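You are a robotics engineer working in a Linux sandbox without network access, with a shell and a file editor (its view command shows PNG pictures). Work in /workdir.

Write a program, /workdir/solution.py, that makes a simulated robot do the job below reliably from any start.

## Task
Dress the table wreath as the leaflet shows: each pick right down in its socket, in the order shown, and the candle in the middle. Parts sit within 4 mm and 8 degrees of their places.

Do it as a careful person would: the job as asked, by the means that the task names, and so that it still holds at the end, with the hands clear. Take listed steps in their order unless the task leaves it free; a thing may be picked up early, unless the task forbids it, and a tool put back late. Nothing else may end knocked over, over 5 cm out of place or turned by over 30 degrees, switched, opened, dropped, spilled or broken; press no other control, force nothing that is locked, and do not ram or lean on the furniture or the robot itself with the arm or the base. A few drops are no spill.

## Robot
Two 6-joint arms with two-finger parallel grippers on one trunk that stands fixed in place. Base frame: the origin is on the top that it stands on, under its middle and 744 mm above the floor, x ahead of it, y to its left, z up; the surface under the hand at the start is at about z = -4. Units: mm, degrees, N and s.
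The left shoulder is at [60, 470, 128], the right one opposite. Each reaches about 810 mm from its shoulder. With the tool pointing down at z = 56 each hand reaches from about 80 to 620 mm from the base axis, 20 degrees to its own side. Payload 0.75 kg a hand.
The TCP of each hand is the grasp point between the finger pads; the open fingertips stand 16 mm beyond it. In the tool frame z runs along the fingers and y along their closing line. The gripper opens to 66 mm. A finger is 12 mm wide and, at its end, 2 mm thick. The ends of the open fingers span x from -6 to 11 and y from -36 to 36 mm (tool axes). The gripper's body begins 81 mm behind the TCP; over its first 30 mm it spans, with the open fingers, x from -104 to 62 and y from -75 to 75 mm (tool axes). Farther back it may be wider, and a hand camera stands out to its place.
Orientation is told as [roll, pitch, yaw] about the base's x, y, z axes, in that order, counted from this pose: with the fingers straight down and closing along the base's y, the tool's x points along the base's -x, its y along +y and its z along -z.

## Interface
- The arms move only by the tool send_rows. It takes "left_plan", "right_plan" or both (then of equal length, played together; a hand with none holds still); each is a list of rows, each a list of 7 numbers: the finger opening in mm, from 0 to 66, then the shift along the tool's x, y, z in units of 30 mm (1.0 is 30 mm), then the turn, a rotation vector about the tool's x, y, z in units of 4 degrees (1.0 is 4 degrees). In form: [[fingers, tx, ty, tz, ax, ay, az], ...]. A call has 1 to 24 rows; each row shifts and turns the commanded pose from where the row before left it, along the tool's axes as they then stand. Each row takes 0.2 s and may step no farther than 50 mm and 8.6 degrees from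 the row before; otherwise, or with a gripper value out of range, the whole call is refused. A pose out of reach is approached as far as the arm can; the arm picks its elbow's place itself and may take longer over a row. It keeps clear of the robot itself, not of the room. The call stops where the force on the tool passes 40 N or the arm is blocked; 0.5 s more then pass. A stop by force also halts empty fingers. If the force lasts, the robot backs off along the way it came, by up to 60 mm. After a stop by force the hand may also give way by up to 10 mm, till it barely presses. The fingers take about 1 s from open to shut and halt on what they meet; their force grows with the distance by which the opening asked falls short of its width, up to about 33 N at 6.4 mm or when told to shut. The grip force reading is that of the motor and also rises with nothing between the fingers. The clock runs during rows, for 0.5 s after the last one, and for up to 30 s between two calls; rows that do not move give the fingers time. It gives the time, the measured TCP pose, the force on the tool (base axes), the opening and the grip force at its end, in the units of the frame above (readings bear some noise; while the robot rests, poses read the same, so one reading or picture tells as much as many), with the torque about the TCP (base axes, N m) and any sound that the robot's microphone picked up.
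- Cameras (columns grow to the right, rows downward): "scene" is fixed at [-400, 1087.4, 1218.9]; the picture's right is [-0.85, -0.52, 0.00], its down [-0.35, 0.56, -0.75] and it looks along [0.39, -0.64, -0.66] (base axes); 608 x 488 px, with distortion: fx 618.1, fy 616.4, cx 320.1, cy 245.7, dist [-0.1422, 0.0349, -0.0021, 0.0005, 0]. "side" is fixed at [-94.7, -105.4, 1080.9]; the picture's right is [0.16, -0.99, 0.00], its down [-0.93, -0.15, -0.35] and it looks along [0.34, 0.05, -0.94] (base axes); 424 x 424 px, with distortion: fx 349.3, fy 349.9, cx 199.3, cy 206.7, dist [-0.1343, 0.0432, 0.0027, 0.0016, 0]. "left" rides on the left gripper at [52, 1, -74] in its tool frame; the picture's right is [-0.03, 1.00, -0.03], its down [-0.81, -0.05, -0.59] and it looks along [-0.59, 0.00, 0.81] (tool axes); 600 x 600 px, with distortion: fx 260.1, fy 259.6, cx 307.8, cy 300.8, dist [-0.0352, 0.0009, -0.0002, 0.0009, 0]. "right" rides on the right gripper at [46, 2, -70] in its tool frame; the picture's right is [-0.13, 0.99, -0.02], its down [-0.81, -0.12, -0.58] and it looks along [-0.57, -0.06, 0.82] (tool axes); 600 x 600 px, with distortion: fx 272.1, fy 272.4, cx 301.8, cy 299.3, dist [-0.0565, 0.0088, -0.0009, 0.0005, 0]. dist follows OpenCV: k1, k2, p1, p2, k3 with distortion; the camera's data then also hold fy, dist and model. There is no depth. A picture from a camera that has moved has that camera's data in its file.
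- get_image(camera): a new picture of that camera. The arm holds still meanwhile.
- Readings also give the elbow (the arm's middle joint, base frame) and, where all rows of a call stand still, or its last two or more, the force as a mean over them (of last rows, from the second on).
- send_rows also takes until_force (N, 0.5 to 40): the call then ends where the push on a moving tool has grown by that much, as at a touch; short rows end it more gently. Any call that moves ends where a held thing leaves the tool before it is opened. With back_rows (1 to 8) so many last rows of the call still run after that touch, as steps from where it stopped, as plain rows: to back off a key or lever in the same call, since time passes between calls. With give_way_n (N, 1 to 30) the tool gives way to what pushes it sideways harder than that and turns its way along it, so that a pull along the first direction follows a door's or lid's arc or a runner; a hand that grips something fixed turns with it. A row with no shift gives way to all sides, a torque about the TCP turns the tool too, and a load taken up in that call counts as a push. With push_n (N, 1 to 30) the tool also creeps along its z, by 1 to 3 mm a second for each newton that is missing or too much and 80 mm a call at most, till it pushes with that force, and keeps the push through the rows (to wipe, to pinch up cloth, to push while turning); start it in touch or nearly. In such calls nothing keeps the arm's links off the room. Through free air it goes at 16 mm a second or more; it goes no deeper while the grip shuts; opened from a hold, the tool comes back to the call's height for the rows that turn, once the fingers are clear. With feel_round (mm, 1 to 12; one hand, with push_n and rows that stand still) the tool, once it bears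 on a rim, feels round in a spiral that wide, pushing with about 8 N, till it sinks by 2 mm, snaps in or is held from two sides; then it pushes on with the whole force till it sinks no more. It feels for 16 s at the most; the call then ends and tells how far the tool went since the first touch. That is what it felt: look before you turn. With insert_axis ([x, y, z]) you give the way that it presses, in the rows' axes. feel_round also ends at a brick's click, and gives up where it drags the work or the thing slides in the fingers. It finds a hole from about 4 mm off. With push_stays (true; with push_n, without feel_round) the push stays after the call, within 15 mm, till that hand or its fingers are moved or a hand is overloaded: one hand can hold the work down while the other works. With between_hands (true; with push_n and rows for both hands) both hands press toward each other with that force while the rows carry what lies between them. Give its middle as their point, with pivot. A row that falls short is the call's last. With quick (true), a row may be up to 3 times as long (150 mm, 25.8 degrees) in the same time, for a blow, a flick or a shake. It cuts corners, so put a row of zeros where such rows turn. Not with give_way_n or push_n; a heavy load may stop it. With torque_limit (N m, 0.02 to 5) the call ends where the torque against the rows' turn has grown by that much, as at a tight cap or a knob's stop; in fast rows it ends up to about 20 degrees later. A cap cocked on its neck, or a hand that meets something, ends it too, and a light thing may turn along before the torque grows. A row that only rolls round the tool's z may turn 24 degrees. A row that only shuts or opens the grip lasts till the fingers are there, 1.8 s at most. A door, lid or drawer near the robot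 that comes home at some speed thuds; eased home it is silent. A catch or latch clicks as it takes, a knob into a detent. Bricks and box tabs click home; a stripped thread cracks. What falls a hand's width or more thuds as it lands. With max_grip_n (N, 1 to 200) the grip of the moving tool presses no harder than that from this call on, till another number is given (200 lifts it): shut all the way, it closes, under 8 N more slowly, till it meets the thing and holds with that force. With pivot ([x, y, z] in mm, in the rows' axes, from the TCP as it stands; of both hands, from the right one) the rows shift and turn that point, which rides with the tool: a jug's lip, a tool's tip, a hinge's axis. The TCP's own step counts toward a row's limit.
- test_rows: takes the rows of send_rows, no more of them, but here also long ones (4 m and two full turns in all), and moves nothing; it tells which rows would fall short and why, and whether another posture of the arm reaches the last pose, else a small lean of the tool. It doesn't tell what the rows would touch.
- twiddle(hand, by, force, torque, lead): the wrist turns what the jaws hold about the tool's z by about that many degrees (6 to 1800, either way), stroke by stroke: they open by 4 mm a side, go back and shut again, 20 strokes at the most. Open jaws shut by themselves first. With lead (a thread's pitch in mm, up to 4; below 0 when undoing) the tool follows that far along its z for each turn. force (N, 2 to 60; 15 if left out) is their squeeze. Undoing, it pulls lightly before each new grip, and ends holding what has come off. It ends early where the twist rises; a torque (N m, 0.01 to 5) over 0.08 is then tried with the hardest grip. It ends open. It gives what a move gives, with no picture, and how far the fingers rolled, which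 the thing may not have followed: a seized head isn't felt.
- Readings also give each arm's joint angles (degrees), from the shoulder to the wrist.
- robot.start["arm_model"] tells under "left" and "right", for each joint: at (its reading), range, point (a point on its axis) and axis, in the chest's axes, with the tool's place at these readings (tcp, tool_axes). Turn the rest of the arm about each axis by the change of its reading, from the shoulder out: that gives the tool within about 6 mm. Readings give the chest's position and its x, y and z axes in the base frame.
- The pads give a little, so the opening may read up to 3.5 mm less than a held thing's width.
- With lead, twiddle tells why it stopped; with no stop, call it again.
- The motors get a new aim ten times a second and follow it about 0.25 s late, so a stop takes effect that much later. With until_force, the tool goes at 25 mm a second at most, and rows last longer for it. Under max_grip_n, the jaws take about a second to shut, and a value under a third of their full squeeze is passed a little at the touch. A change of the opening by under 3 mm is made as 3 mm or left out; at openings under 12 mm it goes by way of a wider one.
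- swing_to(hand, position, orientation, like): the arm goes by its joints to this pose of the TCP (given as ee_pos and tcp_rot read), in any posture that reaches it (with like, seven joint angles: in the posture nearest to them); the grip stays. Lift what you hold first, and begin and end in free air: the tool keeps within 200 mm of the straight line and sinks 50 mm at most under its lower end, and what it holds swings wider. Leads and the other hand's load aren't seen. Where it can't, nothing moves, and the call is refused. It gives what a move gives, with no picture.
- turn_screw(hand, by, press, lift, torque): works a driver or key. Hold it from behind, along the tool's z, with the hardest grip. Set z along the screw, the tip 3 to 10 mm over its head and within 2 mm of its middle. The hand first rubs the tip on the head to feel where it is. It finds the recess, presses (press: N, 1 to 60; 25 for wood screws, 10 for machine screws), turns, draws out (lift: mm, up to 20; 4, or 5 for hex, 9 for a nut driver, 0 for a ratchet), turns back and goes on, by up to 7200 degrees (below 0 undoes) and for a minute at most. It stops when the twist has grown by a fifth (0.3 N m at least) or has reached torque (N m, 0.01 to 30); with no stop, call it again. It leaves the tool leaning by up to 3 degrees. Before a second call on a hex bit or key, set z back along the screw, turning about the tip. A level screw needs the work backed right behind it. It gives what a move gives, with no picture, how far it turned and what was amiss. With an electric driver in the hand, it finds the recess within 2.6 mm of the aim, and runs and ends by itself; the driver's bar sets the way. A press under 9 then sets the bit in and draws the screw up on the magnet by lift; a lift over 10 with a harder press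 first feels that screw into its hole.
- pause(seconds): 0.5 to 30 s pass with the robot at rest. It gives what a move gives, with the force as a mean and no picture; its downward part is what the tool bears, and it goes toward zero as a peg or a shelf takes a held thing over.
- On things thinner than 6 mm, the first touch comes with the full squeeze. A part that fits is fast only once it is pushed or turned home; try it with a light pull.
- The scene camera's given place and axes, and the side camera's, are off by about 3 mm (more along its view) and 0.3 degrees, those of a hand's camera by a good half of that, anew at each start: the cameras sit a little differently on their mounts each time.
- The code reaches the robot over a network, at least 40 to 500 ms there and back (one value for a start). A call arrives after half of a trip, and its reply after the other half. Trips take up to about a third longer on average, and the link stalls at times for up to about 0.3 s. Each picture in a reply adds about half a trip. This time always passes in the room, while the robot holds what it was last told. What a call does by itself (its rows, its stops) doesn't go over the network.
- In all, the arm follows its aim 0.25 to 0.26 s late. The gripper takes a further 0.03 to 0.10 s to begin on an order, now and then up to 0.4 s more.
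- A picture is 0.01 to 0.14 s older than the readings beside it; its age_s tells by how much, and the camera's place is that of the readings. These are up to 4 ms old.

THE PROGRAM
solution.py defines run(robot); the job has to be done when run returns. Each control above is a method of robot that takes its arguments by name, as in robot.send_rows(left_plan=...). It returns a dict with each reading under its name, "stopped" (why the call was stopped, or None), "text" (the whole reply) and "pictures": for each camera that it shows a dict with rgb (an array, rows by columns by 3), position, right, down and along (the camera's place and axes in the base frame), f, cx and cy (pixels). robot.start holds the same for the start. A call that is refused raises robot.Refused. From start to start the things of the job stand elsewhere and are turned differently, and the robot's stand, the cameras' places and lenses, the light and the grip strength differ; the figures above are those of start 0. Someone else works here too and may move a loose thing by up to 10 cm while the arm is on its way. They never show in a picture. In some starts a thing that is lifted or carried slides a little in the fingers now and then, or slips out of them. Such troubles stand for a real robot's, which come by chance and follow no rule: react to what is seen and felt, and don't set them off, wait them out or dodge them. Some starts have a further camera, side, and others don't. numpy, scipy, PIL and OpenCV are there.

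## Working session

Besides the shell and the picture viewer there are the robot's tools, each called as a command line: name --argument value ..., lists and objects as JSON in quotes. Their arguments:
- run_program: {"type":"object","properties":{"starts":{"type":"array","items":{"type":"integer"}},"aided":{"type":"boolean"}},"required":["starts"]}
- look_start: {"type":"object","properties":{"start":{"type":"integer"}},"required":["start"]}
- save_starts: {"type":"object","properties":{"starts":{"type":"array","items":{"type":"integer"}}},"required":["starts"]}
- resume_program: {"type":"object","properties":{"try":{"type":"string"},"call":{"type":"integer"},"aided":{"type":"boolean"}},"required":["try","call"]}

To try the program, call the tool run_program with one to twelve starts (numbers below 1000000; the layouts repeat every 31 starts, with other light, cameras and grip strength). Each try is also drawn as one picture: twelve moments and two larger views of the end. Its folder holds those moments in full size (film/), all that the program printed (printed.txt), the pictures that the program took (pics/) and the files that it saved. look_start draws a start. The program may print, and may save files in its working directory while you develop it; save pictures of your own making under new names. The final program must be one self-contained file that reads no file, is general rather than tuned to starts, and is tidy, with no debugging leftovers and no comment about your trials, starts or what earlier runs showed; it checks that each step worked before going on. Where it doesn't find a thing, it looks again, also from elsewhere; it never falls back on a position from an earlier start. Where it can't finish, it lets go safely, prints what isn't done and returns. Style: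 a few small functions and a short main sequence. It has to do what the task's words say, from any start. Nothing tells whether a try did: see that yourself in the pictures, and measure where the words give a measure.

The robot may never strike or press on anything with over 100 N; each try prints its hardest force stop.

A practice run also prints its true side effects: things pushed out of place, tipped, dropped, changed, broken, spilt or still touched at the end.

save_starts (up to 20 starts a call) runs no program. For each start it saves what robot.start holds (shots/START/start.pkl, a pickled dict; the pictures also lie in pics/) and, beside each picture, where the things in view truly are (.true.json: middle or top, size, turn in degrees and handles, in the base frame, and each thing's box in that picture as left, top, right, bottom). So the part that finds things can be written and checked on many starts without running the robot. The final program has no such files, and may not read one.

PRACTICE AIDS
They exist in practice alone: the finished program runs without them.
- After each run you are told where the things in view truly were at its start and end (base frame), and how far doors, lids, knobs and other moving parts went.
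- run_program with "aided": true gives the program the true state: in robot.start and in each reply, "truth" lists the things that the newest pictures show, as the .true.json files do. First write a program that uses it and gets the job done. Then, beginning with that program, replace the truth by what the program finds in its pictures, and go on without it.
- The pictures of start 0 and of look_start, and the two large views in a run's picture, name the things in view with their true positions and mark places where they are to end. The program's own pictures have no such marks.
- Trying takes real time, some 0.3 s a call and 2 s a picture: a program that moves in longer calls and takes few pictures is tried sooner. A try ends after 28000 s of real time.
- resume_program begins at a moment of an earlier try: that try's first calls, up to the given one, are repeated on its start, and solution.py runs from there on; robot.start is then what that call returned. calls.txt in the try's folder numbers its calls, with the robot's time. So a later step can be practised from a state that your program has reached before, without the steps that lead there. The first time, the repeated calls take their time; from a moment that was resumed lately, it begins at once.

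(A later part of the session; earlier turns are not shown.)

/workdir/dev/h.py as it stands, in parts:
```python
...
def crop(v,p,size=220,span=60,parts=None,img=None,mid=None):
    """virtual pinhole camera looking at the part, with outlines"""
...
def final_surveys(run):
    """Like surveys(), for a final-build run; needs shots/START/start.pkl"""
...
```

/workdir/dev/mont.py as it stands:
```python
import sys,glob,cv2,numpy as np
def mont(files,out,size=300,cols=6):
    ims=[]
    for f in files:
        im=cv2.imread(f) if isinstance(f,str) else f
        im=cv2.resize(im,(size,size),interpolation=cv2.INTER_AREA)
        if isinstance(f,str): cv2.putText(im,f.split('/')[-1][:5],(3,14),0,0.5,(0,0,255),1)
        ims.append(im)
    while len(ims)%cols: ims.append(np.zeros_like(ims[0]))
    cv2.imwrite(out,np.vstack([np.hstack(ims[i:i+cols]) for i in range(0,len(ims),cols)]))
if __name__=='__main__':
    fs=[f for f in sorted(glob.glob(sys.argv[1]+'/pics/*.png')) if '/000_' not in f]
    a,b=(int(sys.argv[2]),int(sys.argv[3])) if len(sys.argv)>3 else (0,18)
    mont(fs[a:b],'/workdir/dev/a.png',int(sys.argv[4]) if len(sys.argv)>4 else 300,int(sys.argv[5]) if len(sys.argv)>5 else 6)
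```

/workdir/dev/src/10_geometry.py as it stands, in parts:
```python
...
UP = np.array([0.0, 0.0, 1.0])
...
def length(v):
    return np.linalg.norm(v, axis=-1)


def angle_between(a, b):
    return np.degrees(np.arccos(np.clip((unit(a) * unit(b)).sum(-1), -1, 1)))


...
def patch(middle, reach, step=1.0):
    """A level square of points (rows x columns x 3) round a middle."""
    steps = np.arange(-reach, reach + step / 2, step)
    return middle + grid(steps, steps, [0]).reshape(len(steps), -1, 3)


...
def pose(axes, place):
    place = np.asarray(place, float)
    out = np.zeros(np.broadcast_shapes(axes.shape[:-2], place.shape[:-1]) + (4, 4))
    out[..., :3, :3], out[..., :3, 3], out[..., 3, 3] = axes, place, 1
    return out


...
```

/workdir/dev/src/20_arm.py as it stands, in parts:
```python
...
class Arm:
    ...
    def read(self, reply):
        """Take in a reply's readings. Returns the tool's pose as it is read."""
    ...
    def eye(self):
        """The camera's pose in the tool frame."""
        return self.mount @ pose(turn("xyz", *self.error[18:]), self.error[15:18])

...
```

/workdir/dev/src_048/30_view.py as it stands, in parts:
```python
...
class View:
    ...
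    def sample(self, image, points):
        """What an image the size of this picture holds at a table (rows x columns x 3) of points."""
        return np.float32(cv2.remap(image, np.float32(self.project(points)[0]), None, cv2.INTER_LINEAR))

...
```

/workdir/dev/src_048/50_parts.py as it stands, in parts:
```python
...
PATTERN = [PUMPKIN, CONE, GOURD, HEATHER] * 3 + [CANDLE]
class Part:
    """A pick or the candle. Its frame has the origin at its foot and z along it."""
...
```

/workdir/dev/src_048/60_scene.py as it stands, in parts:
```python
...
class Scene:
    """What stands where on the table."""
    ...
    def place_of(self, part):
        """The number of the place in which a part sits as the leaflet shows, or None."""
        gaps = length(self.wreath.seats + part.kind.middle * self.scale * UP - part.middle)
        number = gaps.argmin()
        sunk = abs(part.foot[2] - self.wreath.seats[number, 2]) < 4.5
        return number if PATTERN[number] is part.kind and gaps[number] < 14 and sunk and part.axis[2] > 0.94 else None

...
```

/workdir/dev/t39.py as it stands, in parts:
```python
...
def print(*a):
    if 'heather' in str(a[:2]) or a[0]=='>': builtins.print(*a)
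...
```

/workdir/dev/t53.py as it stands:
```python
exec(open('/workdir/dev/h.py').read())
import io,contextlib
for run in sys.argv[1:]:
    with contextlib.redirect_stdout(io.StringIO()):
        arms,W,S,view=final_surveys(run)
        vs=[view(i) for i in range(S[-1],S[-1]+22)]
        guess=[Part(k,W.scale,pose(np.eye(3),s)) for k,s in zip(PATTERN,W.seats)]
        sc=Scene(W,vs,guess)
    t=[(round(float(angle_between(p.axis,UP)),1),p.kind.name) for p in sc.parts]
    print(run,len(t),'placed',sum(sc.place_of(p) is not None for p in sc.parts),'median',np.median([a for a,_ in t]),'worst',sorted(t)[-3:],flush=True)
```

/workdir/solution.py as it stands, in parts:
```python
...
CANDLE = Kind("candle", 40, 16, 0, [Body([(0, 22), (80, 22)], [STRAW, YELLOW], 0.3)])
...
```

```bash
cd /workdir && cat > dev/t54.py <<'E'
exec(open('/workdir/dev/h.py').read())
import io,contextlib
rows=[]
for run in sys.argv[2:]:
    with contextlib.redirect_stdout(io.StringIO()):
        arms,W,S,view=final_surveys(run)
        vs=[view(i) for i in range(S[-1],S[-1]+22)]
        guess=[Part(k,W.scale,pose(np.eye(3),s)) for k,s in zip(PATTERN,W.seats)]
        sc=Scene(W,vs,guess)
    for p in sc.parts:
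        n=sc.place_of(p);a=angle_between(p.axis,UP)
        if a>8:
            print(run,p.kind.name,n,'outline tilt %.1f'%a,'head off axis %.1f mm'%length((p.middle-W.seats[n])[:2]),'seat-to-head tilt %.1f'%angle_between(p.middle-W.seats[n],UP),'fitted foot off the seat %.1f mm'%length((p.foot-W.seats[n])[:2]),flush=True)
            near=sorted([v for v in vs if v.sample(v.clear,patch(p.middle,25,25)).min()>.9],key=lambda v:length(v.eye-p.middle))[:5]
            rows.append(np.hstack([crop(v,guess[n],size=240,span=50,parts=[guess[n],p],mid=guess[n].middle) for v in near]))
cv2.imwrite(sys.argv[1],np.vstack(rows))
E
(OMP_NUM_THREADS=1 timeout 570 python3 dev/t54.py dev/a.png 055_start43{1,3} > dev/o1.txt 2>&1 & OMP_NUM_THREADS=1 timeout 570 python3 dev/t54.py dev/b.png 055_start43{2,4} > dev/o2.txt 2>&1; wait); cat dev/o1.txt dev/o2.txt; python3 -c "
import cv2,numpy as np
cv2.imwrite('/workdir/dev/a.png',np.vstack([cv2.imread('/workdir/dev/a.png'),cv2.imread('/workdir/dev/b.png')]))"
```

```text
055_start433 pine cone 1 outline tilt 10.4 head off axis 1.4 mm seat-to-head tilt 1.5 fitted foot off the seat 9.9 mm
055_start433 pine cone 9 outline tilt 11.7 head off axis 1.2 mm seat-to-head tilt 1.3 fitted foot off the seat 11.1 mm
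055_start434 pine cone 9 outline tilt 9.6 head off axis 2.0 mm seat-to-head tilt 2.0 fitted foot off the seat 7.9 mm
055_start434 pine cone 5 outline tilt 9.7 head off axis 2.3 mm seat-to-head tilt 2.4 fitted foot off the seat 8.0 mm
```

View /workdir/dev/a.png

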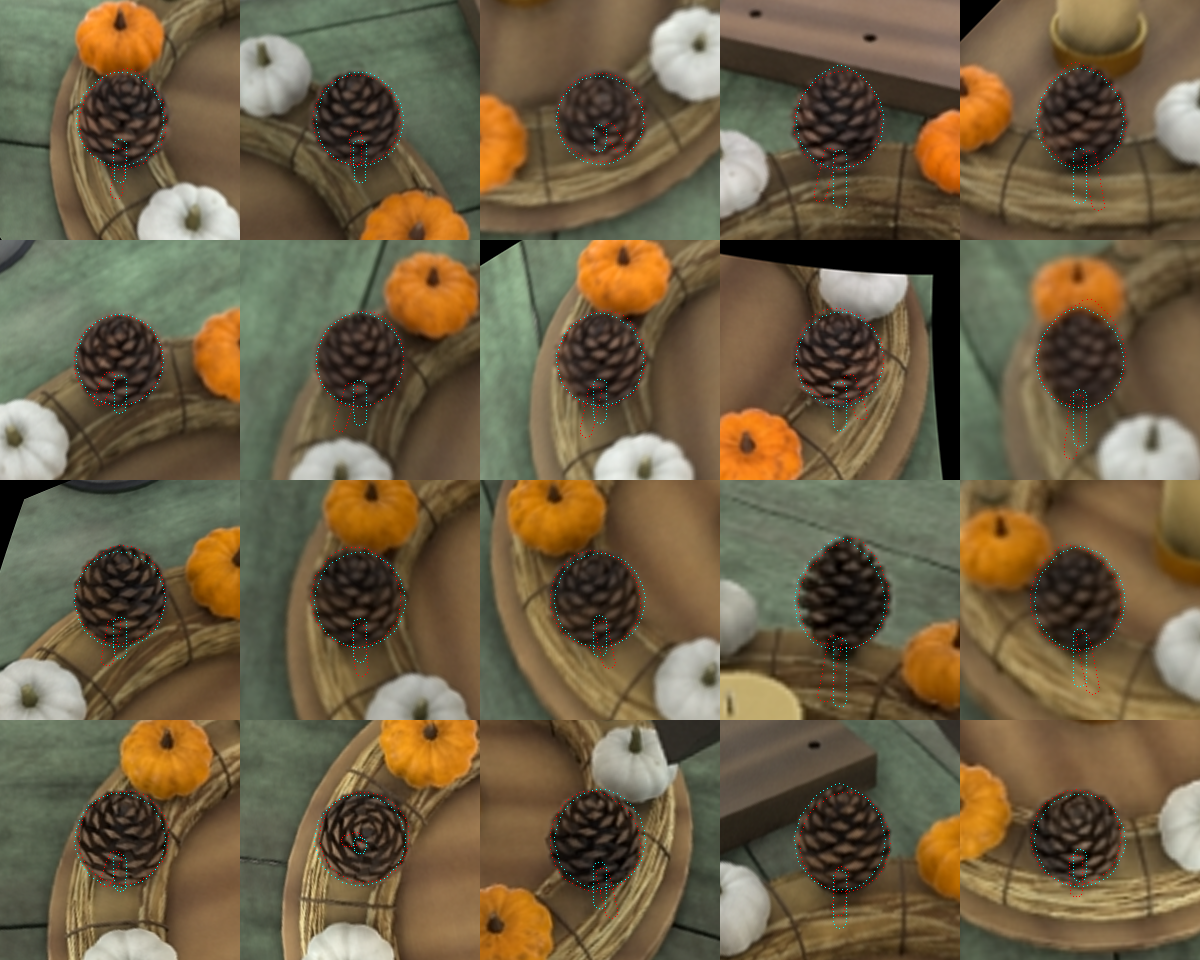

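```bash
cd /workdir && python3 - <<'E'
s=open('dev/t53.py').read()
s=s.replace("angle_between(p.axis,UP)","angle_between(p.axis if p.kind is CANDLE else p.middle-(W.seats+W.mouths)[sc.place_of(p)]/2,UP)")
open('dev/t55.py','w').write(s)
E
(OMP_NUM_THREADS=1 timeout 570 python3 dev/t55.py 055_start43{0,1,2,3,4} > dev/o1.txt 2>&1 & OMP_NUM_THREADS=1 timeout 570 python3 dev/t55.py 056_start43{5,6,7,8,9} > dev/o2.txt 2>&1; wait); cat dev/o1.txt dev/o2.txt; cat runs/05[456]_*/printed.txt | sort | uniq -c; cmp solution.py dev/final_054.py && echo unchanged
```

```text
055_start430 13 placed 13 median 1.2 worst [(2.1, 'heather'), (3.1, 'heather'), (3.9, 'pine cone')]
055_start431 13 placed 13 median 1.2 worst [(2.4, 'heather'), (3.1, 'heather'), (3.8, 'heather')]
055_start432 13 placed 13 median 1.4 worst [(3.5, 'heather'), (3.6, 'pine cone'), (3.8, 'heather')]
055_start433 13 placed 13 median 1.3 worst [(2.6, 'gourd'), (2.8, 'pine cone'), (2.9, 'pumpkin')]
055_start434 13 placed 13 median 1.3 worst [(3.2, 'pumpkin'), (3.3, 'pine cone'), (3.5, 'heather')]
056_start435 13 placed 13 median 1.2 worst [(2.1, 'heather'), (2.6, 'pine cone'), (2.7, 'gourd')]
056_start436 13 placed 13 median 1.5 worst [(2.9, 'gourd'), (3.4, 'heather'), (3.9, 'heather')]
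056_start437 13 placed 13 median 1.6 worst [(3.2, 'pumpkin'), (3.6, 'gourd'), (4.2, 'pine cone')]
056_start438 13 placed 13 median 0.9 worst [(1.4, 'heather'), (2.3, 'pine cone'), (3.1, 'heather')]
056_start439 13 placed 13 median 1.1 worst [(2.6, 'gourd'), (2.6, 'heather'), (3.0, 'gourd')]
     17 Done: the wreath is dressed.
      1 Trouble: stopped (left hand): the held thing left the tool; the commanded pose is now the measured one.
      3 Trouble: the candle is not where it was.
      1 Trouble: the candle was missed.
      1 Trouble: the gourd is not where it was.
      2 Trouble: the heather sits badly in the hand.
      1 Trouble: the pine cone is not where it was.
      1 Trouble: the pine cone sits badly in the hand.
      1 Trouble: the pine cone was missed.
      2 Trouble: the pumpkin is not where it was.
unchanged
```

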